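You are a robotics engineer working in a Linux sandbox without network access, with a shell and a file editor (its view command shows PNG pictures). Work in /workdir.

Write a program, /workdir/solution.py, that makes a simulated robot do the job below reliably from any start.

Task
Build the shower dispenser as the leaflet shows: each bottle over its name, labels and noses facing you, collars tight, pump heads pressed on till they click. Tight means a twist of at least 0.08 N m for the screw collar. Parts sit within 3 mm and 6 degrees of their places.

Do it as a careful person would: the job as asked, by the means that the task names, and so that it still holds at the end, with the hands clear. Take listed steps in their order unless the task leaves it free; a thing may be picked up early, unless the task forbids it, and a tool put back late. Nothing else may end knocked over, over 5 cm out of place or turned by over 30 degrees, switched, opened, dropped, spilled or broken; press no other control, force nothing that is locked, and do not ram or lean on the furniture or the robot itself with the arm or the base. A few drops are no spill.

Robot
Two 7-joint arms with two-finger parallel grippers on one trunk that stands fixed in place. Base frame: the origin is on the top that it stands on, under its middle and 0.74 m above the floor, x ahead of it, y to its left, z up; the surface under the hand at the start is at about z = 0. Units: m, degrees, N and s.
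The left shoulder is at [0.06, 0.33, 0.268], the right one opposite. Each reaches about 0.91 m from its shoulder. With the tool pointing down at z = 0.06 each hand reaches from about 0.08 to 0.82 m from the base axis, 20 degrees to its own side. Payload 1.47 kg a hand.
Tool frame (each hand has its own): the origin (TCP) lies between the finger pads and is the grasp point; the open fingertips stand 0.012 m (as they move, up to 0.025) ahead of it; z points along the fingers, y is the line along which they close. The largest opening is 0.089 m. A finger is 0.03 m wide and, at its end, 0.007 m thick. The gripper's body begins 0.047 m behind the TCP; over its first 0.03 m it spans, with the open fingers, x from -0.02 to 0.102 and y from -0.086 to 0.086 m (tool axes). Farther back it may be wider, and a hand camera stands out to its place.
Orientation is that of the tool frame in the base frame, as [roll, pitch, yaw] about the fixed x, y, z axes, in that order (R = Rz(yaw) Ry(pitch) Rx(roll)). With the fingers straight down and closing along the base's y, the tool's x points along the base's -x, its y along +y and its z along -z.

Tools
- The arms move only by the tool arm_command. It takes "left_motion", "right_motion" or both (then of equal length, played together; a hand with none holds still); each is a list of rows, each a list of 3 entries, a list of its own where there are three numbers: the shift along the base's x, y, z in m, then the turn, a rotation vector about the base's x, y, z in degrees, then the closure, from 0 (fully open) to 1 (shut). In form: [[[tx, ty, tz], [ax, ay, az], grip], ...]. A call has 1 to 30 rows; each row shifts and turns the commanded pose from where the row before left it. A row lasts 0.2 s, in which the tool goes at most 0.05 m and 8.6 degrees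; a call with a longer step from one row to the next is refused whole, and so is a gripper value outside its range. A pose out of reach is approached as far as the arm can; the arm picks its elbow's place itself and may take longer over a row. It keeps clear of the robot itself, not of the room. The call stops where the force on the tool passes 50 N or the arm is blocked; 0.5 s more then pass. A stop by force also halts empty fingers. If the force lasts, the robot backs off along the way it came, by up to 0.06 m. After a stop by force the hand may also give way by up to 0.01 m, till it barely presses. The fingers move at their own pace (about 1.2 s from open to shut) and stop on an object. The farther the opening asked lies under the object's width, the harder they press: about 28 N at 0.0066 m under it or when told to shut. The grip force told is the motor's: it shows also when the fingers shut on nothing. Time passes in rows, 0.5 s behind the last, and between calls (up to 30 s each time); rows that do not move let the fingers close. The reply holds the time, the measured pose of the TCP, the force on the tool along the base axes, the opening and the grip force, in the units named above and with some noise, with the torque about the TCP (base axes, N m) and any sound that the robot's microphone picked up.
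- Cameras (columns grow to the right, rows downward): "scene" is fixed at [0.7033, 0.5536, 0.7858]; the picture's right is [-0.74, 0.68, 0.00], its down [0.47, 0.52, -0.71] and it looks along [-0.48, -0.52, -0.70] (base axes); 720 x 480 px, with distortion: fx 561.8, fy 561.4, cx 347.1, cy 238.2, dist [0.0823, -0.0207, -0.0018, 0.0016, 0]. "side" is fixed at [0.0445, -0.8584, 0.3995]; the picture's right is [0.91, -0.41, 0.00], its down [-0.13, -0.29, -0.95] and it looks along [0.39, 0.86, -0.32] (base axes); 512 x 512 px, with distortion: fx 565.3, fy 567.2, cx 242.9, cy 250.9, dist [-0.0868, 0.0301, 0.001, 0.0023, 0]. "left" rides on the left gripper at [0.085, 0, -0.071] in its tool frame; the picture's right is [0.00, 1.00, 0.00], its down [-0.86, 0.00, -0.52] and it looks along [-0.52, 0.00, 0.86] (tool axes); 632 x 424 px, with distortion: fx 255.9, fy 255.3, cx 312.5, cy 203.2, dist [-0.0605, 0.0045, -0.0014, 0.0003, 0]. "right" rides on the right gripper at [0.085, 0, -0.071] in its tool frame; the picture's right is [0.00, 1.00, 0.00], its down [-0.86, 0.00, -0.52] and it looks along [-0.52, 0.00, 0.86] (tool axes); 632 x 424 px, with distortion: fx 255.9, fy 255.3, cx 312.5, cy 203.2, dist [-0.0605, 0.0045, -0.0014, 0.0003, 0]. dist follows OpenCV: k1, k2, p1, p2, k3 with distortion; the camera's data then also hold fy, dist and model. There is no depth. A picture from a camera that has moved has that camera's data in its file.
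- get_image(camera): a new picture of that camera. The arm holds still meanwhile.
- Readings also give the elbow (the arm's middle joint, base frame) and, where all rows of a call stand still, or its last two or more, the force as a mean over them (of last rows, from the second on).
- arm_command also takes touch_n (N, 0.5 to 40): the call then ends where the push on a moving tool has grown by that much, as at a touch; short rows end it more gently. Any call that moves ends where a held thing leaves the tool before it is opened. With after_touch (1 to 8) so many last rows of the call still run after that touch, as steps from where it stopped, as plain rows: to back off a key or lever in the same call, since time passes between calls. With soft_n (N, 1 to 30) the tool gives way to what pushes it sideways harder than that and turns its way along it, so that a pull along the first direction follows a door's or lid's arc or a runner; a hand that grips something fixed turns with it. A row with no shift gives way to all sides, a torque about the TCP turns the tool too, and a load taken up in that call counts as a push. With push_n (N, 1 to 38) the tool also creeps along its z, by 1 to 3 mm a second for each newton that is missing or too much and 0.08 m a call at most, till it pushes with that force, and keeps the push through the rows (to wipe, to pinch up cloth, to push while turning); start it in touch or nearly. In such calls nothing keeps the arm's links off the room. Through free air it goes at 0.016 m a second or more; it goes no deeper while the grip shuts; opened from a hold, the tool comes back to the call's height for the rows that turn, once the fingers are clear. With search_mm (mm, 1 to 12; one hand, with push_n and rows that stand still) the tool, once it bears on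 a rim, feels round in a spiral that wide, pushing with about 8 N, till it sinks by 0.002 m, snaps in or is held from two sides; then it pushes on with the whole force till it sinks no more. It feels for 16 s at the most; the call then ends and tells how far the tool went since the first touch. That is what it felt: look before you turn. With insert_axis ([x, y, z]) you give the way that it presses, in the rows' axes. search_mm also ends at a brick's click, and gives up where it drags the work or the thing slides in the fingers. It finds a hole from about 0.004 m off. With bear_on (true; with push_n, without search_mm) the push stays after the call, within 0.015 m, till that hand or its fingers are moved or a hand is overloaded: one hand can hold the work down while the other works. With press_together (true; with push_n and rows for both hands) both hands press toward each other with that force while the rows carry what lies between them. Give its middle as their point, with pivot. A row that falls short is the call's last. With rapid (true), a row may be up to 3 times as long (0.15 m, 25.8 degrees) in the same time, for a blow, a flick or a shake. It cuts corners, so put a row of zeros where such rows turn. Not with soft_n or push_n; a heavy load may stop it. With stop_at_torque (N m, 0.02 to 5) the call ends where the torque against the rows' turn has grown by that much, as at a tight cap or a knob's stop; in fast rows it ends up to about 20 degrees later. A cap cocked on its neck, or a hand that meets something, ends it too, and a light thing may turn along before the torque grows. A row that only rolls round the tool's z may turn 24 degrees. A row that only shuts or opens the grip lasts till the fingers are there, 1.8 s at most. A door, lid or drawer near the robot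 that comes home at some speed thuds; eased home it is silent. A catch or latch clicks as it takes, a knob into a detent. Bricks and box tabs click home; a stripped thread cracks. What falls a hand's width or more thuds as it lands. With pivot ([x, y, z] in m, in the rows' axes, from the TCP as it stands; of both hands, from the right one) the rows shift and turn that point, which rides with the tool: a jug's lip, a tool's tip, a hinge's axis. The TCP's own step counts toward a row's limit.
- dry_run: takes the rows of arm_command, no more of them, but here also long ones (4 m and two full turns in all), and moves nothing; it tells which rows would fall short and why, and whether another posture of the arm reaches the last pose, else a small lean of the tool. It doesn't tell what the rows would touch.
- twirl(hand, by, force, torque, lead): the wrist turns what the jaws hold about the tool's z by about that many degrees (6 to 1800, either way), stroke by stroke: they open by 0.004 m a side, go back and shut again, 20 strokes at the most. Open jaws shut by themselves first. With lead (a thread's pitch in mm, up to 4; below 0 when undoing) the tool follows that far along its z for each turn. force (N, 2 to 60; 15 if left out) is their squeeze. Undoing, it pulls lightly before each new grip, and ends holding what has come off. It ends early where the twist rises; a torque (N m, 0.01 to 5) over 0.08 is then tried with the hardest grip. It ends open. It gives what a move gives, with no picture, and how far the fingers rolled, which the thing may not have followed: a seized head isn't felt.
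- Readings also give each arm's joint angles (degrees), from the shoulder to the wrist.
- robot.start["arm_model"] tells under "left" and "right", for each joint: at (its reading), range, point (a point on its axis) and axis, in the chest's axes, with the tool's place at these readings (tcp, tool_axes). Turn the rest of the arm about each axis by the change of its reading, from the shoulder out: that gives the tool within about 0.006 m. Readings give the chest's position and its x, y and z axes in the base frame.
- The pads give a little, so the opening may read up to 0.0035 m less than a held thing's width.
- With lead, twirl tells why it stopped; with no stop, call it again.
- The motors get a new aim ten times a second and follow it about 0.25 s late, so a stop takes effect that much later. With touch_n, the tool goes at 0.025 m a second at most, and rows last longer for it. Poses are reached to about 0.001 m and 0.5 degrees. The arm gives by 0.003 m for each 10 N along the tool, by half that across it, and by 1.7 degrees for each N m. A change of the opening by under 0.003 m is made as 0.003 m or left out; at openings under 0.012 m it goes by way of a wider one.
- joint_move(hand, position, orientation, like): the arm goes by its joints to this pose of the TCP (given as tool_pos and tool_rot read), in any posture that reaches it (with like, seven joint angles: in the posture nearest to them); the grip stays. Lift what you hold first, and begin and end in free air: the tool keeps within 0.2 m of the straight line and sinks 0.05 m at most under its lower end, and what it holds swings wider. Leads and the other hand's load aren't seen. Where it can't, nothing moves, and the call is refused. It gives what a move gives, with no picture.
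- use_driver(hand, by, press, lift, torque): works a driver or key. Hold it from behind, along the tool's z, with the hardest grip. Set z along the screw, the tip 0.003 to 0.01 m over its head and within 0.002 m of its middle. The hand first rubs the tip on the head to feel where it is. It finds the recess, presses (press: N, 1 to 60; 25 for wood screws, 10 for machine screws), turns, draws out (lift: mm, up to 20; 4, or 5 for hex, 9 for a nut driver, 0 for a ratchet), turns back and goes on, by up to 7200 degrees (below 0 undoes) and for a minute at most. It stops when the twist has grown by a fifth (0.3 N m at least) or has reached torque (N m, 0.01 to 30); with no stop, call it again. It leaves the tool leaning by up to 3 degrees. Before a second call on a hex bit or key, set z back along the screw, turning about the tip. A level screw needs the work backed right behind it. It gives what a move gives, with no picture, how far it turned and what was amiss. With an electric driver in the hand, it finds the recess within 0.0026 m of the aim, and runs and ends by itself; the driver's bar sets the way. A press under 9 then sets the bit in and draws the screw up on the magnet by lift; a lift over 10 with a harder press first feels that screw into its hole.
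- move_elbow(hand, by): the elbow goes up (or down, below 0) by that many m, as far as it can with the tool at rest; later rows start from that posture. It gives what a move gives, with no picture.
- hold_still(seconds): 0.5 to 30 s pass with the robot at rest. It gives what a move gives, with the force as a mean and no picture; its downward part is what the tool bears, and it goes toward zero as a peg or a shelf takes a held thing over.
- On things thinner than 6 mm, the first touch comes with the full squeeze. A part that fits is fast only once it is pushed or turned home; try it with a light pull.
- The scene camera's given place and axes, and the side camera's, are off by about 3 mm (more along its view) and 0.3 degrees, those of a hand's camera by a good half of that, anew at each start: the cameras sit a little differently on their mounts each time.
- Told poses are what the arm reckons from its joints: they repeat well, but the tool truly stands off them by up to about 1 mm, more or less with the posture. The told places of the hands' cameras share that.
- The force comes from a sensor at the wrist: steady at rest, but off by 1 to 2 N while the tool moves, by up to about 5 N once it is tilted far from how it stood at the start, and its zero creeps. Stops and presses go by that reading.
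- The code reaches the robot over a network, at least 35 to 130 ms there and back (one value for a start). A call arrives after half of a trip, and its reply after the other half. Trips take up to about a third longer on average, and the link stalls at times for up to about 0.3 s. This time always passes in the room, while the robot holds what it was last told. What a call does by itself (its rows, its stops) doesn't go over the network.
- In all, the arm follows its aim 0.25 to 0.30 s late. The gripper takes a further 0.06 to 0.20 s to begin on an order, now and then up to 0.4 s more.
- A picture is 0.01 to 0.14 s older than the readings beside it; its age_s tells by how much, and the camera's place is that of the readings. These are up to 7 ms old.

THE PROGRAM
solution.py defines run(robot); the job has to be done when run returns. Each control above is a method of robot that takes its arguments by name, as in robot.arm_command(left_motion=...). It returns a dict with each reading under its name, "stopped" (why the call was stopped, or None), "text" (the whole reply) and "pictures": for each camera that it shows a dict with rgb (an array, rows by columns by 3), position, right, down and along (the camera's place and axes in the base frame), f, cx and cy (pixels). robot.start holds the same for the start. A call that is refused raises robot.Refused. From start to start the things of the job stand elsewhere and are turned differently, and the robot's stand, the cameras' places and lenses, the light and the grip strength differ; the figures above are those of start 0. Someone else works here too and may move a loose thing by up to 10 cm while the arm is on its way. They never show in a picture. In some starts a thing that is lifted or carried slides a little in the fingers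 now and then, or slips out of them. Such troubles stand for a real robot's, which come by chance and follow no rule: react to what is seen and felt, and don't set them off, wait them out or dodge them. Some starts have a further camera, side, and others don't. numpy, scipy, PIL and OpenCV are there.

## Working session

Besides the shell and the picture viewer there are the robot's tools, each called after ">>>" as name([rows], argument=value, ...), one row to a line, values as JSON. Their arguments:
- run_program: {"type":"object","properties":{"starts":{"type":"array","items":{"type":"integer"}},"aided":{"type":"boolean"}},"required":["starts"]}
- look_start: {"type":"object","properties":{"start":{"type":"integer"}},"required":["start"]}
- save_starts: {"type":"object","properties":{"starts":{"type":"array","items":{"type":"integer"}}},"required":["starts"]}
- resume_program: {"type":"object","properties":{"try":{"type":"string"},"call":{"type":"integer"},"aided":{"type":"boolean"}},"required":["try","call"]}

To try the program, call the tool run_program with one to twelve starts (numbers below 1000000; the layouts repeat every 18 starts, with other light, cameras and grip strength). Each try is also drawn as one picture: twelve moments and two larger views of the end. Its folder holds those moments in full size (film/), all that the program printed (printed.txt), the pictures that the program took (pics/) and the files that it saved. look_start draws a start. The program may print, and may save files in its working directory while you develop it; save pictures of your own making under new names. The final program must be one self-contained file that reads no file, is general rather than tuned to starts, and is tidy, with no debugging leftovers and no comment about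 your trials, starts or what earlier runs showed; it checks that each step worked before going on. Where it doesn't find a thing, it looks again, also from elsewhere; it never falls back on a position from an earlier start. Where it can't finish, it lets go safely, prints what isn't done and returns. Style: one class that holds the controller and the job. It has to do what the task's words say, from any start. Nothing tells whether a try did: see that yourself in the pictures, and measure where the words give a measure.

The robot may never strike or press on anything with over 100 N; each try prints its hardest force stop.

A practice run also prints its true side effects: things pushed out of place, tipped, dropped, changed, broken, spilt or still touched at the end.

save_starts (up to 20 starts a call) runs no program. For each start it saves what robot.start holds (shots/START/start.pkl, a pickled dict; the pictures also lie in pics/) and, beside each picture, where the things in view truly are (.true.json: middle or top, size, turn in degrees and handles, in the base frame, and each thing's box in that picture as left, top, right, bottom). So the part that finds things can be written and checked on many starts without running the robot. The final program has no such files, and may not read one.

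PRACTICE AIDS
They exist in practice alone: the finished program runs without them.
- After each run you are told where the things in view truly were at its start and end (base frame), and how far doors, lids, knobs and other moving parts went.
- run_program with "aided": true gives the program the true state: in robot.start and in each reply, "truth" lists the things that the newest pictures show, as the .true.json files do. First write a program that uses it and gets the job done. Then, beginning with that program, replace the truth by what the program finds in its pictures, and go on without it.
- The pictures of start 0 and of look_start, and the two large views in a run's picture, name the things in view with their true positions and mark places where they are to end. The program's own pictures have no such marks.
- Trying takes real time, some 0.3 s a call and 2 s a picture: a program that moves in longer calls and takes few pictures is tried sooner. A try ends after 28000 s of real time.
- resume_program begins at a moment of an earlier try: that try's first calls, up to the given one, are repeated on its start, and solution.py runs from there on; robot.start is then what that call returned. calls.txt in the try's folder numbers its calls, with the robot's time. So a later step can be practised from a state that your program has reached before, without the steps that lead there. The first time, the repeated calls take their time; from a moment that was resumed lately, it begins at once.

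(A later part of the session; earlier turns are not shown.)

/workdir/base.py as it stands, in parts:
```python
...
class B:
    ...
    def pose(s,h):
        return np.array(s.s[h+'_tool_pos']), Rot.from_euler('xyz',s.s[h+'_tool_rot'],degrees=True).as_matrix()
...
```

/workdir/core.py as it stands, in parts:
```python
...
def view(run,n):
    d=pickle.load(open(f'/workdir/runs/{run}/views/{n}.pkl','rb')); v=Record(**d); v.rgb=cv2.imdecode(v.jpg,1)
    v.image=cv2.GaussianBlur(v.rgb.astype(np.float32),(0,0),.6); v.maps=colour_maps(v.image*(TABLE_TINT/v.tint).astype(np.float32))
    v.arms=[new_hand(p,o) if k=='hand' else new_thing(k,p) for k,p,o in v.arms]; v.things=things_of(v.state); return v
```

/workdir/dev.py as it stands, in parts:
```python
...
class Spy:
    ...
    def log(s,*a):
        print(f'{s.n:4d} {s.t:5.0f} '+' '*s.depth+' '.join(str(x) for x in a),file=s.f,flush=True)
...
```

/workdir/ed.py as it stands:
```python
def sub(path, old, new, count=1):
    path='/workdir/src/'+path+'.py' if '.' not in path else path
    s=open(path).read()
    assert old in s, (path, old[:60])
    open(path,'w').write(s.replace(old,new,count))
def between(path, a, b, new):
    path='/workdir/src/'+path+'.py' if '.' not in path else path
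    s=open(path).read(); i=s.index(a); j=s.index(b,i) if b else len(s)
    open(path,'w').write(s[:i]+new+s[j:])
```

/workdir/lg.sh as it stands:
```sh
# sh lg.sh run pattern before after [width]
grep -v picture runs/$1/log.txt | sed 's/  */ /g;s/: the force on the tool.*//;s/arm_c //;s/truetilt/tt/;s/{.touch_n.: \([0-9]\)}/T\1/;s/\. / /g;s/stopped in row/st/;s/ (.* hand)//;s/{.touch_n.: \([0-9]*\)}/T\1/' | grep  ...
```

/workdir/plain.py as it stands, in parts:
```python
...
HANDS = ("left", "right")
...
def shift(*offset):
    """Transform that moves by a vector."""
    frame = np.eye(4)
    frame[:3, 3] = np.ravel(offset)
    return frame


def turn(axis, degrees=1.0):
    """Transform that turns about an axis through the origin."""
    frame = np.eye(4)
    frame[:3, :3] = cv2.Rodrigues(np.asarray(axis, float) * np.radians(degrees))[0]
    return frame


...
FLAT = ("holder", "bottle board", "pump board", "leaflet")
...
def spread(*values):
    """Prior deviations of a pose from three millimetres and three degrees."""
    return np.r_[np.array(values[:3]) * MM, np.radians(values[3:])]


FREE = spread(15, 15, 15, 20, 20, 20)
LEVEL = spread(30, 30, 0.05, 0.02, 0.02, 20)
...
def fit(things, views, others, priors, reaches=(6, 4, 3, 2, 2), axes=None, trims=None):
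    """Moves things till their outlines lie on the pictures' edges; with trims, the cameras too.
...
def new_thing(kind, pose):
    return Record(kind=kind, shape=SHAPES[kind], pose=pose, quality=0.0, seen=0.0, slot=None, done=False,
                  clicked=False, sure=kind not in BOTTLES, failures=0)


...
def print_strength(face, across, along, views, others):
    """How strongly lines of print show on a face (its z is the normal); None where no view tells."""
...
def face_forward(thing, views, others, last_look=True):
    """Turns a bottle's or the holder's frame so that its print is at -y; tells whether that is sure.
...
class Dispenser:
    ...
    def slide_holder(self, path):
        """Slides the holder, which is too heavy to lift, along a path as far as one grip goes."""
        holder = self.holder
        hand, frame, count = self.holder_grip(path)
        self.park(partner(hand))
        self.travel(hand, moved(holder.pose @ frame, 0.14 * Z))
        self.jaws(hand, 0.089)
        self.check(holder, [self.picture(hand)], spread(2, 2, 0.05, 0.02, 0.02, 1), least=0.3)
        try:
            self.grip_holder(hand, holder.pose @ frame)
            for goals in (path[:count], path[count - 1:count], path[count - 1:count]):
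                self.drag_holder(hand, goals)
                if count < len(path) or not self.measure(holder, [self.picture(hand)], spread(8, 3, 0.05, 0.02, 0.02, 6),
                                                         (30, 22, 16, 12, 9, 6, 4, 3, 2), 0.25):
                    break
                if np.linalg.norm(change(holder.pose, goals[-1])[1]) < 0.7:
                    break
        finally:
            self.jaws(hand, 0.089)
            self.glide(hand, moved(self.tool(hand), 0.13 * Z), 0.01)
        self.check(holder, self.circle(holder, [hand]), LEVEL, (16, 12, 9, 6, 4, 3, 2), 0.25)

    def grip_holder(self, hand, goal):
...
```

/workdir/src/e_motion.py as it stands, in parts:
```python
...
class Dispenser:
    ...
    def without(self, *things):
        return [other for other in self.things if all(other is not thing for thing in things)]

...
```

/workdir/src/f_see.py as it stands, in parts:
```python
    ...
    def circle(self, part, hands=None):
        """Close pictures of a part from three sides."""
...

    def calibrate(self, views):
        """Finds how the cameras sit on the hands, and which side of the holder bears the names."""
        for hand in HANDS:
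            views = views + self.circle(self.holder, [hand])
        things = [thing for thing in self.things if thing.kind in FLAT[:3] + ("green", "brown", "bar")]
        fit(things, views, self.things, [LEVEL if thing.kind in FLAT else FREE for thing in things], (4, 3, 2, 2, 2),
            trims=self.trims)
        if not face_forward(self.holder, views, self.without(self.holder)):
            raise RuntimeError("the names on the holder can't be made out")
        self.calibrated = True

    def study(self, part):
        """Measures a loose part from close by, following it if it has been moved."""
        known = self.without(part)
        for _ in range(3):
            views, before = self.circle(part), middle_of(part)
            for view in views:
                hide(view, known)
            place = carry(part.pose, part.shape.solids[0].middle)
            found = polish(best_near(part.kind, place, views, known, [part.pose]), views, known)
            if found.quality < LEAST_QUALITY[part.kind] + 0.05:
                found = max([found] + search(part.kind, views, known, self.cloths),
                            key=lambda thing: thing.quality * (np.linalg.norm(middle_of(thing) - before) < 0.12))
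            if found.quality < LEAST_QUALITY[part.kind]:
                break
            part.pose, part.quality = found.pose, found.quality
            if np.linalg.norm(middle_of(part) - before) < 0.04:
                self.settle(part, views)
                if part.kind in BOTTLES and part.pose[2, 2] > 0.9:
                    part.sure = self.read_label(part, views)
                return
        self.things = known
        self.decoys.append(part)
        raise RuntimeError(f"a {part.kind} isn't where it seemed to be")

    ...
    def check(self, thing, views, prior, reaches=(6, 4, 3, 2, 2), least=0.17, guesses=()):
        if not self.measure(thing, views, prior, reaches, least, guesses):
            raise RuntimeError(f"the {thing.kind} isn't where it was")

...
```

```bash
cd /workdir && sed -n 28,135p runs/025_start149/log.txt | cut -c1-170; ls runs/025_start149 | head -30
```

```text
  27    41  . picture r
  28    43  . joint r  p [ 190.2 -559.1  360.2] F [ 0.1  0.  -0.1] o 88.8  
  28    43  > find_things
  28    43   < adopt cpu0 leaflet [552.4 -33.7 132.5] y-85.3 t0.0 q0.45 
  28    43   < adopt cpu0 holder [281.6  -4.   67.5] y-151.5 t0.0 q0.42 ERR [ 0.6  1.  -0.5] dy179.5 truetilt 0 
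  28    43   < adopt cpu0 pump board [ 320.3 -228.3   64.4] y-90.1 t0.1 q0.56 ERR [ 0.3  1.7 -0.6] dy-0.1 truetilt 0 
  28    43   < adopt cpu0 bottle board [311.3 328.2   8. ] y-90.6 t0.0 q0.46 
  28    43   < adopt cpu0 pump [ 391.  -283.1   87.3] y-91.0 t0.8 q0.57 ERR [ 1.   1.9 -0.7] dy0.0 truetilt 0 
  28    43   < adopt cpu0 pump [ 390.  -172.9   87.4] y-93.7 t0.7 q0.55 ERR [-0.   2.1 -0.6] dy0.0 truetilt 0 
  28    43   < adopt cpu0 pump [ 390.  -228.    87.5] y-86.1 t0.7 q0.54 ERR [-0.   2.  -0.5] dy0.0 truetilt 0 
  28    43   < adopt cpu0 bar [264.8 327.1  20.1] y-90.4 t0.3 q0.36 ERR [-0.2  1.1  0.1] dy-0.4 truetilt 0 
  28    43   < adopt cpu0 green [440.  278.9  67. ] y21.0 t0.2 q0.60 ERR [-1.   0.9 -1. ] dy0.0 truetilt 0 
  28    43   < adopt cpu0 brown [439.8 422.9  67.1] y164.6 t0.0 q0.67 ERR [-1.2 -0.1 -0.9] dy-178.4 truetilt 0 
  28    43   < adopt cpu0 cream [350.5 411.   75.3] y-179.5 t0.1 q0.34 ERR [-0.5 -0.  -0.7] dy-89.5 truetilt 0 
  28    43   < adopt cpu0 collar [ 334.2 -301.5   17.4] y-114.6 t1.3 q0.59 ERR [ 0.2  1.5 -1.6] dy0.0 truetilt 0 
  28    43   < adopt cpu0 collar [ 319.9 -173.6   18.4] y1.4 t1.9 q0.47 ERR [-0.1  1.4 -0.6] dy0.0 truetilt 0 
  28    43   < adopt cpu0 collar [ 320.3 -228.2   18.8] y-61.2 t2.9 q0.43 ERR [ 0.3  1.8 -0.2] dy0.0 truetilt 0 
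  28    43   < adopt cpu0 head [ 253.2 -173.7   17.4] y-89.9 t1.9 q0.51 ERR [ 1.2  1.3 -1.6] dy0.1 truetilt 0 
  28    43   < adopt cpu0 head [ 253.  -228.5   17.1] y-90.9 t2.5 q0.49 ERR [ 1.   1.5 -1.9] dy-0.9 truetilt 0 
  28    43   < adopt cpu0 head [ 203.9 -308.2   19.3] y87.9 t87.3 q0.47 ERR [ 4.9 28.8 10.3] dy-174.1 truetilt 90 
  28    43  < find_things cpu101 left [-0.6  0.1  1.7] [-2.5  1.5 -1.4] right [-0.6  1.3 -2.8] [ 0.1  1.  -2.4]
  28    43  > calibrate
  29    76   . joint l  p [390.5 350.7 260. ] F [ 0.   0.  -0.2] o 88.8  
  30    78   . joint l  p [280.5  51.7 155.8] F [-0.1 -0.1  0.2] o 88.8  
  31    78   . picture l
  32    82   . joint l  p [308.7 -52.4 155.7] F [0.  0.  0.1] o 88.8  
  33    82   . picture l
  34    86   . joint l  p [232.4  23.9 156.1] F [ 0.  -0.2  0. ] o 88.8  
  35    86   . picture l
  36    88   . joint l  p [388.8 333.2 259.4] F [ 0.2 -0.1 -0.1] o 88.8  
  37    91   . joint l  p [189.5 560.2 360.6] F [ 0.3 -0.1 -0.1] o 88.8  
  38    94   . joint r  p [ 397.2 -360.6  262.9] F [-0.1  0.1 -0.5] o 88.8  
  39    96   . joint r  p [308.1 -51.9 156.1] F [ 0.3 -0.1  0. ] o 88.8  
  40    96   . picture r
  41   100   . joint r  p [280.1  51.7 156.1] F [-0.1 -0.1  0. ] o 88.8  
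  42   100   . picture r
  43   104   . joint r  p [232.2 -31.4 156. ] F [ 0.  -0.3 -0.3] o 88.8  
  44   104   . picture r
  44   104  < calibrate cpu4 left [-0.4  0.5  1.4] [-2.2  1.3 -1.7] right [-0.4  1.1 -2.6] [-0.   0.7 -2.4]
  44   104 > make_room
  44   104  > study collar [ 319.9 -173.6   18.4] y1.4 t1.9 q0.47
  45   135   . joint r  p [ 292.5 -174.1  117.9] F [-0.4  0.2  0. ] o 88.8  
  46   135   . picture r
  47   137   . arm_c r  p [ 292.3 -173.9  158.2] F [ 0.2  0.1 -0.1] o 88.8  
  48   140   . joint r  p [ 360.1 -103.9  191.4] F [ 0.1  0.  -0.2] o 88.8  
  49   140   . picture r
  50   142   . arm_c r  p [ 360.7 -104.   230.9] F [0.2 0.  0.1] o 88.8  
  51   146   . joint r  p [ 288.6 -228.8  166.4] F [0.  0.1 0.1] o 88.8  
  52   146   . picture r
  52   146  < study cpu3 collar [ 320.2 -174.1   19.6] y-13.5 t0.0 q0.45 ERR [0.2 0.9 0.6] dy0.0 truetilt 0 
  52   146  > study collar [ 320.3 -228.2   18.8] y-61.2 t2.9 q0.43
  53   181   . joint r  p [ 288.8 -174.   207.3] F [-0.1 -0.1 -0.2] o 88.8  
  54   182   . arm_c r  p [ 289.  -173.3  166.5] F [ 0.2 -0.1 -0.1] o 88.8  
  55   182   . picture r
  56   184   . joint r  p [ 296.6 -214.4  199. ] F [0.2 0.  0. ] o 88.8  
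  57   186   . arm_c r  p [ 296.2 -214.8  118. ] F [ 0.3  0.1 -0.6] o 88.8  
  58   186   . picture r
  59   188   . joint r  p [ 292.5 -228.3  118.6] F [-0.2 -0.1 -0.2] o 88.8  
  60   188   . picture r
  60   188  < study cpu3 collar [ 319.9 -228.7   20.3] y-18.7 t0.0 q0.50 ERR [-0.1  1.3  1.3] dy0.0 truetilt 0 
  60   188  > study head [ 203.9 -308.2   19.3] y87.9 t87.3 q0.47
  61   202   . joint r  p [ 220.  -277.2  138.8] F [ 0.   0.  -0.2] o 88.8  
  62   202   . picture r
  63   204   . joint r  p [ 244.  -320.1  138.4] F [-0.2  0.1  0. ] o 88.8  
  64   204   . picture r
  65   206   . joint r  p [ 220.1 -362.4  138.7] F [0.  0.1 0.1] o 88.8  
  66   206   . picture r
  66   206  < study cpu2 head [ 199.8 -335.9    8.1] y-102.3 t91.0 q0.61 ERR [ 0.8  1.1 -0.9] dy-4.3 truetilt 90 
  66   206 > slide_holder
  66   206  < holder_grip cpu0 right 12 of 12 end [310.5  41.3]
  67   213  . joint r  p [280.2  -3.6 212.9] F [0.1 0.  0.2] o 88.8  
  68   214  . arm_c r  p [280.9  -4.3 173. ] F [ 0.  -0.1  0.2] o 88.8  
  69   215  . arm_c r  p [280.9  -4.5 173.3] F [-0.2 -0.1  0. ] o 88.8  
  70   215  . picture r
  70   215  < measure d [0. 0. 0.] [0. 0. 0.] q0.09 holder [280.5  -3.7  67.5] y-151.2 t0.0 q0.42 ERR [ 11.5 -50.7  -0.5] dy-179.2 truetilt 0
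  70   215  !! slide_holder the holder isn't where it was
  70   215 > survey
  71   218  . arm_c r  p [280.5  -4.5 329.5] F [-0.1 -0.1  0. ] o 88.8  
  72   221  . joint r  p [ 388.7 -341.7  351.6] F [0. 0. 0.] o 88.8  
  73   223  . joint r  p [ 189.6 -559.3  360.2] F [ 0.3 -0.3  0.4] o 88.8  
  74   225  . joint l  p [386.5 351.9 367.1] F [ 0.2 -0.6  0.1] o 88.8  
  75   228  . joint l  p [300.1  20.1 360.2] F [ 0.5 -0.3  0.1] o 88.8  
  76   228  . picture l
  77   231  . joint l  p [480.   99.6 360.1] F [ 0.3 -0.4  0.1] o 88.8  
  78   231  . picture l
  79   234  . joint l  p [299.5 120.2 359.8] F [ 0.3 -0.5  0.4] o 88.8  
  80   234  . picture l
  81   236  . joint l  p [499.7 380.3 360.4] F [ 0.1 -0.5  0.3] o 88.8  
  82   236  . picture l
  83   239  . joint l  p [280.8 420.2 360.1] F [ 0.3 -0.4  0.1] o 88.8  
  84   239  . picture l
  85   242  . joint l  p [190.3 560.2 360.2] F [ 0.5 -0.4  0.3] o 88.8  
  86   244  . joint r  p [ 385.  -352.6  366.7] F [-0.1  0.   0.1] o 88.8  
  87   246  . joint r  p [299.3 -20.1 359.7] F [0. 0. 0.] o 88.8  
  88   246  . picture r
  89   250  . joint r  p [479.8 -99.8 360. ] F [ 0.  -0.1  0.1] o 88.8  
  90   250  . picture r
  91   252  . joint r  p [ 299.2 -119.6  359.8] F [ 0.1 -0.1  0. ] o 88.8  
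  92   252  . picture r
  93   255  . joint r  p [ 500.1 -378.7  360.2] F [ 0.  -0.2  0. ] o 88.8  
  94   255  . picture r
  95   258  . joint r  p [ 281.  -420.3  359.8] F [-0.1 -0.1  0.2] o 88.8  
  96   258  . picture r
  97   261  . joint r  p [ 190.6 -559.9  360.2] F [-0.1 -0.1 -0.1] o 88.8  
  97   261  > find_things
  97   261   < adopt cpu0 holder [269.   47.9  67.5] y-152.1 t0.0 q0.53 ERR [ 0.   0.9 -0.5] dy179.9 truetilt 0 
  97   261  < find_things cpu9 left [-0.4  0.5  1.4] [-2.2  1.3 -1.7] right [-0.4  1.1 -2.6] [-0.   0.7 -2.4]
  97   261 > make_room
calls.txt
film
film.png
log.txt
pics
printed.txt
solution.py
state_aim_nose.pkl
state_calibrate.pkl
state_do_step.pkl
state_fail70.pkl
state_find_things.pkl
state_hand_over.pkl
state_insert.pkl
state_make_room.pkl
state_press.pkl
state_push_on.pkl
state_set_down.pkl
state_slide_holder.pkl
state_study.pkl
state_survey.pkl
state_take.pkl
state_tighten.pkl
state_twirl.pkl
views
```

```bash
cd /workdir && cat core.py st.py | head -90; cat src/c_fit.py; sed -n 1,200p dev.py
```

```text
exec(open('/workdir/plain.py').read())
import pickle
np.set_printoptions(linewidth=200,precision=1,suppress=True)
KIND={'slate holder':'holder','square green bottle':'green','square cream bottle':'cream','square brown bottle':'brown','locking bar':'bar','dip-tube pump':'pump','screw collar':'collar','pump head':'head','dispenser leaflet':'leaflet','pump board':'pump board','bottle board':'bottle board'}
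def mkview(v):
    p=v['pic']; cam=shift(p['position']); cam[:3,:3]=Rotation.from_matrix(np.array([p['right'],p['down'],p['along']]).T).as_matrix()
    tool=shift(v['pose'][0]); tool[:3,:3]=v['pose'][1]
    return Record(maps={},rgb=p['rgb'],image=cv2.GaussianBlur(p['rgb'].astype(np.float32),(0,0),.6),told=cam,camera=cam,inward=inverse(cam),focal=np.array([p['f'],p['fy']]),centre=np.array([p['cx'],p['cy']]),dist=np.array(p['dist'],float),hand=v.get('hand'),tool=tool,tag=v.get('tag'),
       arms=[new_hand(tool,v['open'])])
def truthings(T):
    out=[]
    for t in T:
        if t['name'] not in KIND: continue
        k=KIND[t['name']]; s=SHAPES[k]
        o=new_thing(k,shift(t['centre'])@turn(Z,t['yaw'])@shift(-s.middle)); vars(o).update(tilt=t['tilt'],centre=np.array(t['centre']),yaw=t['yaw']); out.append(o)
    return out
def draw(view,things,others,c,half,size=300,rot=True,col=(255,0,255)):
    uv=project(view,np.array(c)); k=2*half/size
    M=np.array([[k,0,uv[0]-half],[0,k,uv[1]-half]])
    im=cv2.warpAffine(np.ascontiguousarray(view.rgb[:,:,::-1]),M,(size,size),flags=cv2.INTER_CUBIC|cv2.WARP_INVERSE_MAP)
    for t in things:
        P,N,C=outline(t,view,[o for o in others if o is not t]+view.arms)
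        for p in (project(view,P)-uv+half)/k: cv2.circle(im,(int(p[0]*16),int(p[1]*16)),14,col,-1,cv2.LINE_AA,4)
    return im[::-1,::-1].copy() if rot else im
def fitted(n):
    D=pickle.load(open(f'/workdir/runs/009_start{n}/data.pkl','rb')); T=truthings(D['truth']); F=pickle.load(open(f'/workdir/v/fit{n}.pkl','rb'))
    for t,p,q in zip(T,F['poses'],F['q']): t.pose=p; t.q=q
    return T,F
def labelled(n):
    import ds
    D=ds.data(n); V=[mkview(v) for v in D['views']]; T,F=fitted(n)
    for v in V: v.camera=v.told@F['trims'][v.hand]; v.inward=inverse(v.camera)
    for h in HANDS:
        tint=np.median([t for t in (table_tint(v) for v in V[:10] if v.hand==h) if t is not None],axis=0)
        for v in V:
            if v.hand==h: v.image*=np.array([1.13,1.03,0.84])/tint
    return V,T
def things_of(st):
    T=[Record(**t,shape=SHAPES[t['kind']]) for t in st['things']]; return T
def view(run,n):
    d=pickle.load(open(f'/workdir/runs/{run}/views/{n}.pkl','rb')); v=Record(**d); v.rgb=cv2.imdecode(v.jpg,1)
    v.image=cv2.GaussianBlur(v.rgb.astype(np.float32),(0,0),.6); v.maps=colour_maps(v.image*(TABLE_TINT/v.tint).astype(np.float32))
    v.arms=[new_hand(p,o) if k=='hand' else new_thing(k,p) for k,p,o in v.arms]; v.things=things_of(v.state); return v
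from mock import *
import warnings; warnings.simplefilter('ignore')
def restore(m,st):
    m.things=things_of(st); m.holder=m.things[st['holder']] if st['holder'] is not None else None; m.trims=st['trims']; m.tints=st['tints']; m.closure=st['closure']; m.surveys=st['surveys']; m.calibrated=st['calibrated']
    m.loads={h:Record(**{**l,'thing':m.things[l['thing']]}) for h,l in st['loads'].items()}; m.now=st['now']; m.cloths=st.get('cloths',[]); m.sides=st.get('sides') or [-.55,.55]; return m
def load(path):
    m=restore(M(Fake()),pickle.load(open('/workdir/runs/'+path,'rb'))); m.robot.now=m.now; m.say=''; return m
def why(m,p,n=4):
    o=m.without(p); print('part',p.kind,middle_of(p)*1e3,'z',p.pose[:3,2]*10,'x',p.pose[:3,0]*10)
    for h in m.hands_for(middle_of(p)):
        rows=[]
        for g in GRIPS[p.kind]:
            tool=p.pose@g.frame
            if angle(tool[:3,2],-Z)>=62: continue
            j=posture(m.arms[h],tool)
            if j is None: continue
            H=new_hand(tool,g.width+.006); sk=carry(tool,H.shape.skin)
            c=min([(sk[:,2].min(),'table')]+[(min(gap([t],sk).min(),gap([H],carry(t.pose,t.shape.skin)).min()),t.kind) for t in o])
            w=m.approach(h,p,g,o); nxt=''
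            if w: nxt=str(bool(m.detour(h,p,inverse(g.frame),None)))
            rows.append((float(round(c[0]*1e3,1)),c[1],f'f{int(g.final)} t{angle(tool[:3,2],-Z):.0f} rel{angle(g.frame[:3,2],-Z):.0f} b{m.stance(h,tool@shift(0,0,-.07),g.width+.02,m.things)*1e3:.0f} {nxt}'))
        print(' ',h,len(rows),sorted(rows,reverse=True)[:n])
def why2(m,part):
    import collections
    others=m.without(part); print('part',part.kind,middle_of(part)*1e3,'z',part.pose[:3,2]*10,'x',part.pose[:3,0]*10)
    for hand in HANDS:
        C=collections.Counter()
        for grip in GRIPS[part.kind]+pinches(part):
            tool=part.pose@grip.frame; tag='P' if grip.rest is not None else 'F' if grip.final else 'N'
            if angle(tool[:3,2],-Z)>=62: continue
            shut=new_hand(tool,grip.width+.002); skin=carry(tool,shut.shape.skin)
            if skin[:,2].min()<.002: r='table'
            elif min(gap([part],skin).min(),gap([shut],carry(part.pose,part.shape.skin)).min())<0: r='self'
            elif posture(m.arms[hand],tool) is None: r='ik'
            elif m.stance(hand,tool,grip.width,others)==-1: r='forearm'
            elif m.stance(hand,tool,grip.width,others)<.002: r='closed'
            elif m.stance(hand,tool@shift(0,0,-.07),grip.width+.02,m.things)<.004: r='back'
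            elif m.stance(hand,moved(tool@shift(0,0,-.07),.14*Z),grip.width+.02,m.things)<.018: r='above'
            elif not m.approach(hand,part,grip,others): r='open'
            elif C[tag+'nodetour']>5: r='nodetour'
            elif not m.detour(hand,part,inverse(grip.frame),grip): r='nodetour'
            else: r='OK'
            C[tag+r]+=1
        print(' ',hand,dict(sorted(C.items())))
def lastfail(run):
    import glob
    return load(sorted(glob.glob(f'/workdir/runs/{run}/state_fail*.pkl'),key=lambda s:int(s.split('fail')[1][:-4]))[-1][len('/workdir/runs/'):])
def find_edges(view, points, normals, colours, reach):
    """How many pixels outward the picture's edge lies from each outline point, and how sure that is."""
    steps = np.arange(-reach - 2, reach + 2.1, 0.5)
    line = project(view, points)[:, None] + steps[:, None] * normals[:, None]
    profile = sample(view.image, line)
    slope = np.linalg.norm(profile[:, 2:] - profile[:, :-2], axis=2)[:, 2:-2]
    own = np.ones(line.shape[:2])
    for colour in set(colours) & set(view.maps):
        own[colours == colour] = sample(view.maps[colour], line[colours == colour]) / 255
    inside, outside = own[:, :-8], own[:, 8:]
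    known = np.isin(colours, list(view.maps))[:, None]
    match = np.where(known, 0.12 + inside * (1 - 0.8 * outside), 0.6)
    before, here, after = slope[:, :-2], slope[:, 1:-1], slope[:, 2:]
    merit = np.tanh(here / 2.5 / np.sqrt(profile.mean(2)[:, 4:-4] + 20)) * match * (here >= before) * (here >= after)
    best = np.argmax(merit * np.exp(-0.5 * (steps[4:-4] / reach) ** 2), axis=1)
    before, here, after, merit = (a[np.arange(len(best)), best] for a in (before, here, after, merit))
    peak = 0.25 * (after - before) / np.maximum(2 * here - before - after, 1e-6)
    return steps[4:-4][best] + np.clip(peak, -0.25, 0.25), merit


def leverage(view, points, normals, frame):
    """Pixels that outline points move outward for each shift along and turn about a frame's axes."""
    local = carry(view.inward, points)
    pull = normals * view.focal / local[:, 2:]
    pull = np.c_[pull, -(pull * local[:, :2]).sum(1) / local[:, 2]] @ view.inward[:3, :3]
    return np.c_[pull @ frame[:3, :3], np.cross(points - frame[:3, 3], pull) @ frame[:3, :3]]


def twist(values):
    return shift(values[:3]) @ turn(np.degrees(values[3:]))


def spread(*values):
    """Prior deviations of a pose from three millimetres and three degrees."""
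    return np.r_[np.array(values[:3]) * MM, np.radians(values[3:])]


FREE = spread(15, 15, 15, 20, 20, 20)
LEVEL = spread(30, 30, 0.05, 0.02, 0.02, 20)
MOUNT = spread(2, 2, 2, 0.25, 0.25, 0.25)


def fit(things, views, others, priors, reaches=(6, 4, 3, 2, 2), axes=None, trims=None):
    """Moves things till their outlines lie on the pictures' edges; with trims, the cameras too.

    A prior holds along the given axes, else along the base axes through the thing's middle. Each thing's
    edges may all lie a little farther out or in than its outline, which says nothing about its distance.
    """
    frames = [shift(middle_of(t)) if axes is None else axes for t in things]
    origins = [t.pose for t in things]
    weights = np.concatenate(list(priors) + [MOUNT] * 2) ** -2.0
    state = np.zeros(len(weights))
    mounts = dict(trims or {})
    for reach in reaches:
        rows, misses, merits, owners = [], [], [], []
        for (index, thing), view in itertools.product(enumerate(things), views):
            points, normals, colours = outline(thing, view, [o for o in others + view.arms if o is not thing])
            if len(points) < 5:
                continue
            miss, merit = find_edges(view, points, normals, colours, reach)
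            row = np.zeros((len(points), len(state)))
            row[:, 6 * index:6 * index + 6] = leverage(view, points, normals, frames[index])
            if trims:
                column = 6 * (len(things) + HANDS.index(view.hand))
                row[:, column:column + 6] = -leverage(view, points, normals, view.camera)
            rows.append(row), misses.append(miss), merits.append(merit), owners.append(np.full(len(miss), index))
        if not rows:
            return [0.0] * len(things)
        rows, misses, merits, owners = (np.concatenate(a) for a in (rows, misses, merits, owners))
        rows = np.c_[rows, owners[:, None] == np.arange(len(things))]
        step, stiffness = np.zeros(rows.shape[1]), np.diag(np.r_[weights, np.full(len(things), 2.0)])
        for scale in reach * np.array([0.8, 0.5, 0.3, 0.3]):
            trust = merits / (1 + ((misses - rows @ step) / scale) ** 2) ** 2
            step = np.linalg.solve(rows.T * trust @ rows + stiffness,
                                   rows.T @ (trust * misses) - stiffness[:, :len(state)] @ state)
        state += step[:len(state)]
        for index, thing in enumerate(things):
            thing.pose = frames[index] @ twist(state[6 * index:6 * index + 6]) @ inverse(frames[index]) @ origins[index]
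        if trims:
            for hand, values in zip(HANDS, state[-12:].reshape(2, 6)):
                trims[hand] = mounts[hand] @ twist(values)
            for view in views:
                view.camera = view.told @ trims[view.hand]
                view.inward = inverse(view.camera)
    agreement = merits * np.exp(-0.5 * ((misses - rows @ step) / (0.4 * reaches[-1])) ** 2)
    return [agreement[owners == index].sum() / ((owners == index).sum() + 10) for index in range(len(things))]




# ---- development logging (not part of the final program)
import pickle, time, traceback, copy, os
np.set_printoptions(linewidth=200, precision=1, suppress=True)
KIND={'slate holder':'holder','square green bottle':'green','square cream bottle':'cream','square brown bottle':'brown','locking bar':'bar','dip-tube pump':'pump','screw collar':'collar','pump head':'head','dispenser leaflet':'leaflet','pump board':'pump board','bottle board':'bottle board'}
class Spy:
    def __init__(s, robot):
        s.r=robot; s.start=robot.start; s.Refused=robot.Refused; s.truth=[]; s.n=0; s.t=0; s.f=open('log.txt','w'); s.depth=0; s.shot=None
    def log(s,*a):
        print(f'{s.n:4d} {s.t:5.0f} '+' '*s.depth+' '.join(str(x) for x in a),file=s.f,flush=True)
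    def __getattr__(s,name):
        def go(**k):
            s.n+=1
            try: r=getattr(s.r,name)(**k)
            except s.Refused as e:
                s.log('REFUSED',name,str(e)[:200]); raise
            if name=='get_image':
                T=r.get('truth') or []; s.truth=T['things'] if isinstance(T,dict) else T; s.shot=r['pictures'][k['camera']]['rgb']
            elif name!='dry_run':
                s.t=r['time']; h=k.get('hand') or ('left' if 'left_motion' in k else 'right')
                extra=[l for l in r['text'].split('\n') if l and not l.startswith(('left_','right_','left j','right j','chest','time','stopped','truth'))]
                opt={a:b for a,b in k.items() if a not in('left_motion','right_motion','hand','position','orientation','like','insert_axis')}
                s.log('.',name[:5],h[0],opt or '','p',np.array(r[h+'_tool_pos'])*1e3,'F',np.array(r[h+'_force']),'o %.1f'%(r[h+'_opening']*1e3),(r['stopped'] or '')[:90],' | '.join(extra)[:300])
            return r
        return go
def show(t,spy=None):
    s=f'{t.kind} {middle_of(t)*1e3} y{heading(t.pose[:3,0]):.1f} t{angle(t.pose[:3,2],Z):.1f} q{t.quality:.2f}'
    c=[o for o in (spy.truth if spy else []) if KIND.get(o['name'])==t.kind and 'centre' in o]
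    if c:
        o=min(c,key=lambda o:np.linalg.norm(middle_of(t)-o['centre']))
        s+=f" ERR {(middle_of(t)-o['centre'])*1e3} dy{wrap(heading(t.pose[:3,0])-o.get('yaw',0)) if t.shape.symmetry else 0:.1f} truetilt {o.get('tilt')}"
    return s
def brief(a,spy=None):
    if isinstance(a,Record) and hasattr(a,'quality'): return show(a,spy)
    if isinstance(a,Record) and hasattr(a,'grip'): return f"way({getattr(a,'hand','')} fin={a.final} open={a.opening:.3f} cost={getattr(a,'cost',0):.1f} dir={a.grip.frame[:3,2]*10})"
    if isinstance(a,(str,int,bool)): return str(a)
    if isinstance(a,float): return f'{a:.3f}'
    return ''
class Dev(Dispenser):
    def picture(s,hand):
        v=Dispenser.picture(s,hand); v.n=s.robot.n; v.truth=s.robot.truth; os.makedirs('views',exist_ok=True)
        d={k:x for k,x in vars(v).items() if k not in('maps','image','arms')}
        d.update(jpg=cv2.imencode('.png',s.robot.shot)[1],tool=s.tool(hand),open=s.opening(hand),tint=np.median(s.tints[hand] or [TABLE_TINT],axis=0),
                 arms=[(a.kind,a.pose,s.opening(hand if i==0 else partner(hand))) for i,a in enumerate(v.arms)],state=state(s))
        pickle.dump(d,open(f'views/{v.n}.pkl','wb')); s.robot.log('. picture',hand[0]); return v
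def state(s):
    ix=lambda t:next((i for i,o in enumerate(s.things) if o is t),None)
    return dict(things=[{k:copy.copy(x) for k,x in vars(t).items() if k!='shape'} for t in s.things],holder=ix(s.holder),trims=dict(s.trims),tints=copy.deepcopy(s.tints),closure=dict(s.closure),
                loads={h:{**vars(l),'thing':ix(l.thing)} for h,l in s.loads.items()},surveys=s.surveys,sides=s.sides,cloths=s.cloths,calibrated=s.calibrated,now={k:x for k,x in s.now.items() if k not in('pictures','text','truth')})
def traced(name):
    f=getattr(Dispenser,name)
    def g(s,*a,**k):
        spy=s.robot; LASTQ[0]=0; t0=time.process_time(); quiet=name in('measure','check_load','adopt','settle','read_label','way_to_grip','holder_grip','bear_down')
        if not quiet: spy.log('>',name,*[x for x in map(brief,a) if x]); pickle.dump(state(s),open(f'state_{name}.pkl','wb'))
        before=[(x.pose.copy()) for x in a if isinstance(x,Record) and hasattr(x,'quality')]
        if name=='check_load': before=[s.loads[a[0]].offset.copy()]
        spy.depth+=1
        try: r=f(s,*a,**k)
        except RuntimeError as e:
            if not hasattr(e,'told'): e.told=1; spy.log('!!',name,e); pickle.dump(state(s),open(f'state_fail{spy.n}.pkl','wb'))
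            raise
        finally: spy.depth-=1
        cpu=f'cpu{time.process_time()-t0:.0f}'
        if name=='check_load': l=s.loads[a[0]]; d=change(before[0],l.offset); spy.log('<',name,f'q{r:.2f} d',d[0]*1e3,d[1],show(l.thing,spy))
        elif name=='measure': d=change(before[0],a[0].pose); spy.log('<',name,'d',d[0]*1e3,d[1],f'q{LASTQ[0]:.2f}',show(a[0],spy))
        elif name in('calibrate','find_things'): spy.log('<',name,cpu,*[f'{h} {change(np.eye(4),t)[0]*1e3} {change(np.eye(4),t)[1]*10}' for h,t in s.trims.items()])
        elif name in('study','adopt','read_label','tighten'): spy.log('<',name,cpu,show(a[0],spy),r if r is not None else '')
        elif name in('way_to_grip','bear_down'): spy.log('<',name,cpu,brief(r))
        elif name=='holder_grip': spy.log('<',name,cpu,r[0],r[2],'of',len(a[0]),'end',a[0][-1][:2,3]*1e3)
        return r
    setattr(Dev,name,g)
for name in 'survey find_things adopt calibrate study read_label measure check_load way_to_grip take set_down rake hand_over holder_grip slide_holder insert bear_down push_on tighten twirl press aim_nose make_room do_step'.split():
    if hasattr(Dispenser,name): traced(name)
LASTQ=[0]; _fit=fit
def fit(*a,**k):
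    r=_fit(*a,**k); LASTQ[0]=max(LASTQ[0],r[0]); return r
def run(robot):
    spy=Spy(robot); t0=time.time()
    try: Dev(spy).run()
    except Exception:
        spy.log('CRASH',traceback.format_exc()); print(traceback.format_exc()[-500:])
    spy.log('END real %.0f cpu %.0f'%(time.time()-t0,time.process_time()))
```

```bash
cd /workdir && cat > ta.py <<'EOF'
from core import *
import glob,re,sys
for d in sorted(glob.glob('runs/02[345]_start*')):
    run=d[5:]; L=open(d+'/log.txt').read().split('\n')
    i=next((k for k,l in enumerate(L) if '> calibrate' in l),None)
    if i is None: continue
    j=next(k for k,l in enumerate(L) if '< calibrate' in l or '!! calibrate' in l)
    ns=[int(l.split()[0]) for l in L[i:j] if 'picture' in l]
    try: V=[view(run,n) for n in ns]
    except Exception as e: print(run,'no views'); continue
    T=V[0].things; H=next(t for t in T if t.kind=='holder'); O=[t for t in T if t is not H]
    q=[fit([new_thing('holder',H.pose)],[v],O,[spread(2,2,.05,.02,.02,1)])[0] for v in V]
    out=f"{run[4:]} cal {' '.join('%.2f'%x for x in q)}"
    # last slide
    ks=[k for k,l in enumerate(L) if '> slide_holder' in l]
    if ks:
        k=ks[-1]; e=next(m for m in range(k+1,len(L)) if re.match(r'\s*\d+\s+\d+ >',L[m]))
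        ns=[int(l.split()[0]) for l in L[k:e] if 'picture' in l][-3:]
        V=[view(run,n) for n in ns]; T=V[-1].things; H=next(t for t in T if t.kind=='holder'); O=[t for t in T if t is not H]
        fit([H],V,O,[LEVEL],(16,12,9,6,4,3,2))
        q=[fit([new_thing('holder',H.pose)],[v],O,[spread(2,2,.05,.02,.02,1)])[0] for v in V]
        s=[print_strength(H.pose@turn(Z,y)@shift(0,-.0345,.035),90,7,V,O) for y in (0,180)]
        out+=f" | slide {' '.join('%.2f'%x for x in q)} print {[None if x is None else round(float(x),1) for x in s]}"
    print(out,flush=True)
EOF
timeout 570 python ta.py
```

```text
start128 cal 0.53 0.52 0.49 0.51 0.50 0.53 | slide 0.46 0.52 0.54 print [7.7, 0.5]
start129 cal 0.50 0.53 0.49 0.39 0.43 0.43 | slide 0.53 0.53 0.53 print [11.2, 0.6]
start131 cal 0.48 0.51 0.48 0.43 0.41 0.37 | slide 0.36 0.44 0.44 print [6.4, 0.4]
start132 cal 0.46 0.45 0.43 0.47 0.49 0.51 | slide 0.45 0.54 0.52 print [10.6, 0.4]
start133 cal 0.53 0.52 0.45 0.46 0.48 0.54 | slide 0.50 0.54 0.53 print [12.8, 0.5]
start134 cal 0.50 0.52 0.46 0.53 0.51 0.45 | slide 0.50 0.51 0.42 print [10.1, 0.5]
start135 cal 0.46 0.52 0.54 0.48 0.49 0.43 | slide 0.49 0.54 0.47 print [10.3, 0.4]
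start136 cal 0.43 0.45 0.45 0.44 0.47 0.41 | slide 0.46 0.47 0.41 print [8.9, 0.5]
start137 cal 0.45 0.41 0.49 0.50 0.49 0.46 | slide 0.50 0.50 0.47 print [8.6, 0.5]
start138 cal 0.44 0.48 0.47 0.50 0.46 0.48 | slide 0.44 0.47 0.46 print [6.6, 0.4]
start139 cal 0.50 0.49 0.52 0.41 0.41 0.44 | slide 0.49 0.55 0.53 print [12.0, 0.5]
start140 cal 0.48 0.47 0.45 0.48 0.49 0.51 | slide 0.51 0.51 0.46 print [6.6, 0.4]
start129 cal 0.51 0.54 0.47 0.39 0.42 0.43 | slide 0.52 0.54 0.52 print [11.0, 0.5]
start132 cal 0.45 0.45 0.40 0.46 0.49 0.52 | slide 0.45 0.54 0.53 print [10.7, 0.5]
start133 cal 0.53 0.54 0.45 0.47 0.49 0.54 | slide 0.50 0.53 0.54 print [12.5, 0.5]
start137 cal 0.46 0.43 0.50 0.51 0.50 0.45 | slide 0.48 0.49 0.48 print [9.2, 0.5]
start141 cal 0.41 0.45 0.46 0.51 0.51 0.41
start142 cal 0.50 0.48 0.51 0.56 0.52 0.54 | slide 0.46 0.48 0.49 print [10.5, 0.5]
start143 cal 0.45 0.51 0.44 0.47 0.54 0.46 | slide 0.51 0.52 0.42 print [9.4, 0.4]
start144 cal 0.39 0.48 0.43 0.42 0.40 0.39 | slide 0.43 0.41 0.40 print [7.0, 0.5]
start145 cal 0.50 0.48 0.45 0.50 0.51 0.43 | slide 0.51 0.52 0.46 print [12.0, 0.6]
start146 cal 0.55 0.50 0.48 0.46 0.47 0.43 | slide 0.46 0.51 0.48 print [7.7, 0.4]
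start147 cal 0.50 0.49 0.48 0.37 0.39 0.45 | slide 0.51 0.53 0.51 print [11.3, 0.6]
start148 cal 0.47 0.43 0.48 0.37 0.36 0.44 | slide 0.45 0.50 0.42 print [9.0, 0.4]
start141 cal 0.39 0.45 0.43 0.49 0.51 0.41
start144 cal 0.41 0.47 0.42 0.45 0.41 0.41 | slide 0.45 0.43 0.41 print [7.0, 0.5]
start149 cal 0.10 0.10 0.09 0.10 0.09 0.06 | slide 0.46 0.52 0.50 print [0.6, 10.1]
start150 cal 0.47 0.46 0.42 0.42 0.44 0.50 | slide 0.44 0.49 0.47 print [10.5, 0.5]
start151 cal 0.51 0.50 0.42 0.48 0.49 0.54 | slide 0.47 0.50 0.51 print [13.7, 0.5]
start152 cal 0.42 0.38 0.37 0.51 0.49 0.44 | slide 0.45 0.45 0.42 print [11.4, 0.5]
start153 cal 0.40 0.45 0.43 0.46 0.45 0.40 | slide 0.43 0.47 0.40 print [11.4, 0.5]
start154 cal 0.47 0.52 0.48 0.47 0.49 0.44 | slide 0.48 0.49 0.40 print [7.9, 0.3]
start155 cal 0.36 0.39 0.42 0.53 0.50 0.50 | slide 0.45 0.45 0.39 print [10.3, 0.5]
start156 cal 0.46 0.47 0.48 0.45 0.47 0.44 | slide 0.43 0.48 0.50 print [9.9, 0.4]
start157 cal 0.46 0.45 0.47 0.51 0.50 0.54 | slide 0.44 0.50 0.48 print [11.6, 0.5]
start158 cal 0.50 0.48 0.47 0.52 0.53 0.51 | slide 0.55 0.55 0.49 print [8.5, 0.5]
```

```bash
cd /workdir && cat > ta.py <<'EOF'
from ed import *
between('f_see','    def calibrate(self, views):','    def study(self, part):','''    def calibrate(self, views):
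        """Finds how the cameras sit on the hands."""
        for hand in HANDS:
            views = views + self.view_holder(hand)
        things = [thing for thing in self.things if thing.kind in FLAT[:3] + ("green", "brown", "bar")]
        fit(things, views, self.things, [LEVEL if thing.kind in FLAT else FREE for thing in things], (4, 3, 2, 2, 2),
            trims=self.trims)
        self.calibrated = True

    def view_holder(self, hand):
        """Measures the empty holder from close by and finds which side bears the names; returns the views.

        The last view has to show it by itself, since it may have been moved between the views.
        """
        holder, views = self.holder, self.circle(self.holder, [hand])
        for some in (views, views[-1:], views):
            self.check(holder, some, LEVEL, (16, 12, 9, 6, 4, 3, 2), 0.26)
        if not face_forward(holder, views, self.without(holder)):
            raise RuntimeError("the names on the holder can't be made out")
        return views

''')
sub('g_job','''        self.check(holder, self.circle(holder, [hand]), LEVEL, (16, 12, 9, 6, 4, 3, 2), 0.25)
''','''        self.view_holder(hand)
''')
EOF
cat ed.py; python ta.py; grep -n "def study" -B22 -A3 src/f_see.py | head -50
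for r in 152 155 157; do sh lg.sh 025_start$r "!! take" 9 0 200 1; done
```

```text
def sub(path, old, new, count=1):
    path='/workdir/src/'+path+'.py' if '.' not in path else path
    s=open(path).read()
    assert old in s, (path, old[:60])
    open(path,'w').write(s.replace(old,new,count))
def between(path, a, b, new):
    path='/workdir/src/'+path+'.py' if '.' not in path else path
    s=open(path).read(); i=s.index(a); j=s.index(b,i) if b else len(s)
    open(path,'w').write(s[:i]+new+s[j:])
148-
149-    def calibrate(self, views):
150-        """Finds how the cameras sit on the hands."""
151-        for hand in HANDS:
152-            views = views + self.view_holder(hand)
153-        things = [thing for thing in self.things if thing.kind in FLAT[:3] + ("green", "brown", "bar")]
154-        fit(things, views, self.things, [LEVEL if thing.kind in FLAT else FREE for thing in things], (4, 3, 2, 2, 2),
155-            trims=self.trims)
156-        self.calibrated = True
157-
158-    def view_holder(self, hand):
159-        """Measures the empty holder from close by and finds which side bears the names; returns the views.
160-
161-        The last view has to show it by itself, since it may have been moved between the views.
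162-        """
163-        holder, views = self.holder, self.circle(self.holder, [hand])
164-        for some in (views, views[-1:], views):
165-            self.check(holder, some, LEVEL, (16, 12, 9, 6, 4, 3, 2), 0.26)
166-        if not face_forward(holder, views, self.without(holder)):
167-            raise RuntimeError("the names on the holder can't be made out")
168-        return views
169-
170:    def study(self, part):
171-        """Measures a loose part from close by, following it if it has been moved."""
172-        known = self.without(part)
173-        for _ in range(3):
 319 688  r p [ 349.8 -273.5 198.8] F [ 0.4 0.2 -0.6] o 55.9 
 320 694  joint r p [ 357.7 -258.9 191.9] F [ 0.6 0.4 -0.9] o 55.9 
 321 696  r p [ 358.2 -258.7 112.2] F [ 0.2 0.4 -1.2] o 55.9 
 322 696 < measure d [-0 -0.3 -0 ] [-0 -0 0.] q0.44 collar [ 374.1 -259.1 18.2] y-89.5 t0.0 q0.34 ERR [ 0.1 -0.1 -0.8] dy0.0 tt 0
 323 697  r p [ 359.9 -259.1 102 ] F [ 0.3 0 -0.9] o 55.9 
 324 704  r T5 p [ 369.8 -259.1 41.6] F [ 0.5 0.4 -0.7] o 55.9 
 325 706  r p [ 369.6 -259.1 41.5] F [ 0.6 0.2 -0.9] o 0.0 
 326 707  r p [ 369.6 -259.1 41.4] F [ 0.5 0.2 -0.9] o 55.9 
 327 710  r p [ 357.6 -259.3 112.1] F [ 0.8 0.6 -1.4] o 55.9 
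 327 710 !! take the right hand didn't get hold of a collar
 466 1187  joint r p [ 259.7 -126.1 187.9] F [ 0.2 -0.7 0.4] o 55.4 
 467 1188  r p [ 259.5 -126 108.6] F [ 0.2 -0.6 0.7] o 55.4 
 468 1188 < measure d [-0.1 0.2 -0 ] [-0 -0 -0.] q0.47 collar [ 290.7 -127.9 18.6] y11.0 t0.0 q0.54 ERR [-0.3 1.1 -0.4] dy0.0 tt 0
 469 1190  r p [ 263.7 -125.7 98.4] F [ 0.1 -0.7 0.1] o 55.4 
 470 1196  r T5 p [ 284.3 -129.2 41.5] F [ 0.3 -0.6 0.4] o 55.4 
 471 1197  r T5 p [ 283 -127.8 42.5] F [ 0.3 -0.8 0.2] o 55.4 
 472 1199  r p [ 283.8 -127.4 42.3] F [ 0.3 -0.7 0 ] o 0.0 
 473 1201  r p [ 283.8 -127.5 42.2] F [ 0.4 -0.6 0.2] o 55.4 
 474 1203  r p [ 259.2 -124.9 108.2] F [ 0.2 -0.7 0.1] o 55.4 
 474 1203 !! take the right hand didn't get hold of a collar
 326 728  r p [ 358.8 -179.9 108 ] F [0 0 0.3] o 56.4 
 327 728 < measure d [-0.3 0.1 -0.1] [ 0 -0 0.] q0.40 collar [ 389.4 -182.1 18.7] y101.0 t0.0 q0.48 ERR [-0.6 -0.1 -0.3] dy0.0 tt 0
 328 729  r p [ 361.8 -180.3 99.2] F [-0.2 0.2 0.2] o 56.4 
 329 736  r T5 p [ 382.7 -180.1 44.3] F [-0.1 0.1 0.2] o 56.4 
 330 736  r T5 p [ 382.8 -180.3 43.3] F [-0.1 -0.1 0.4] o 56.4 
 331 737  r T5 p [ 382.8 -181.6 42.3] F [0 0.1 0.3] o 56.4 
 332 739  r p [ 382.6 -181.7 42.1] F [-0.2 -0.1 0.2] o 0.0 
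 333 741  r p [ 382.5 -181.7 42 ] F [0 0 0.2] o 56.0 
 334 743  r p [ 358.3 -179.8 108.8] F [-0.2 0 0.1] o 56.0 
 334 743 !! take the right hand didn't get hold of a collar
```

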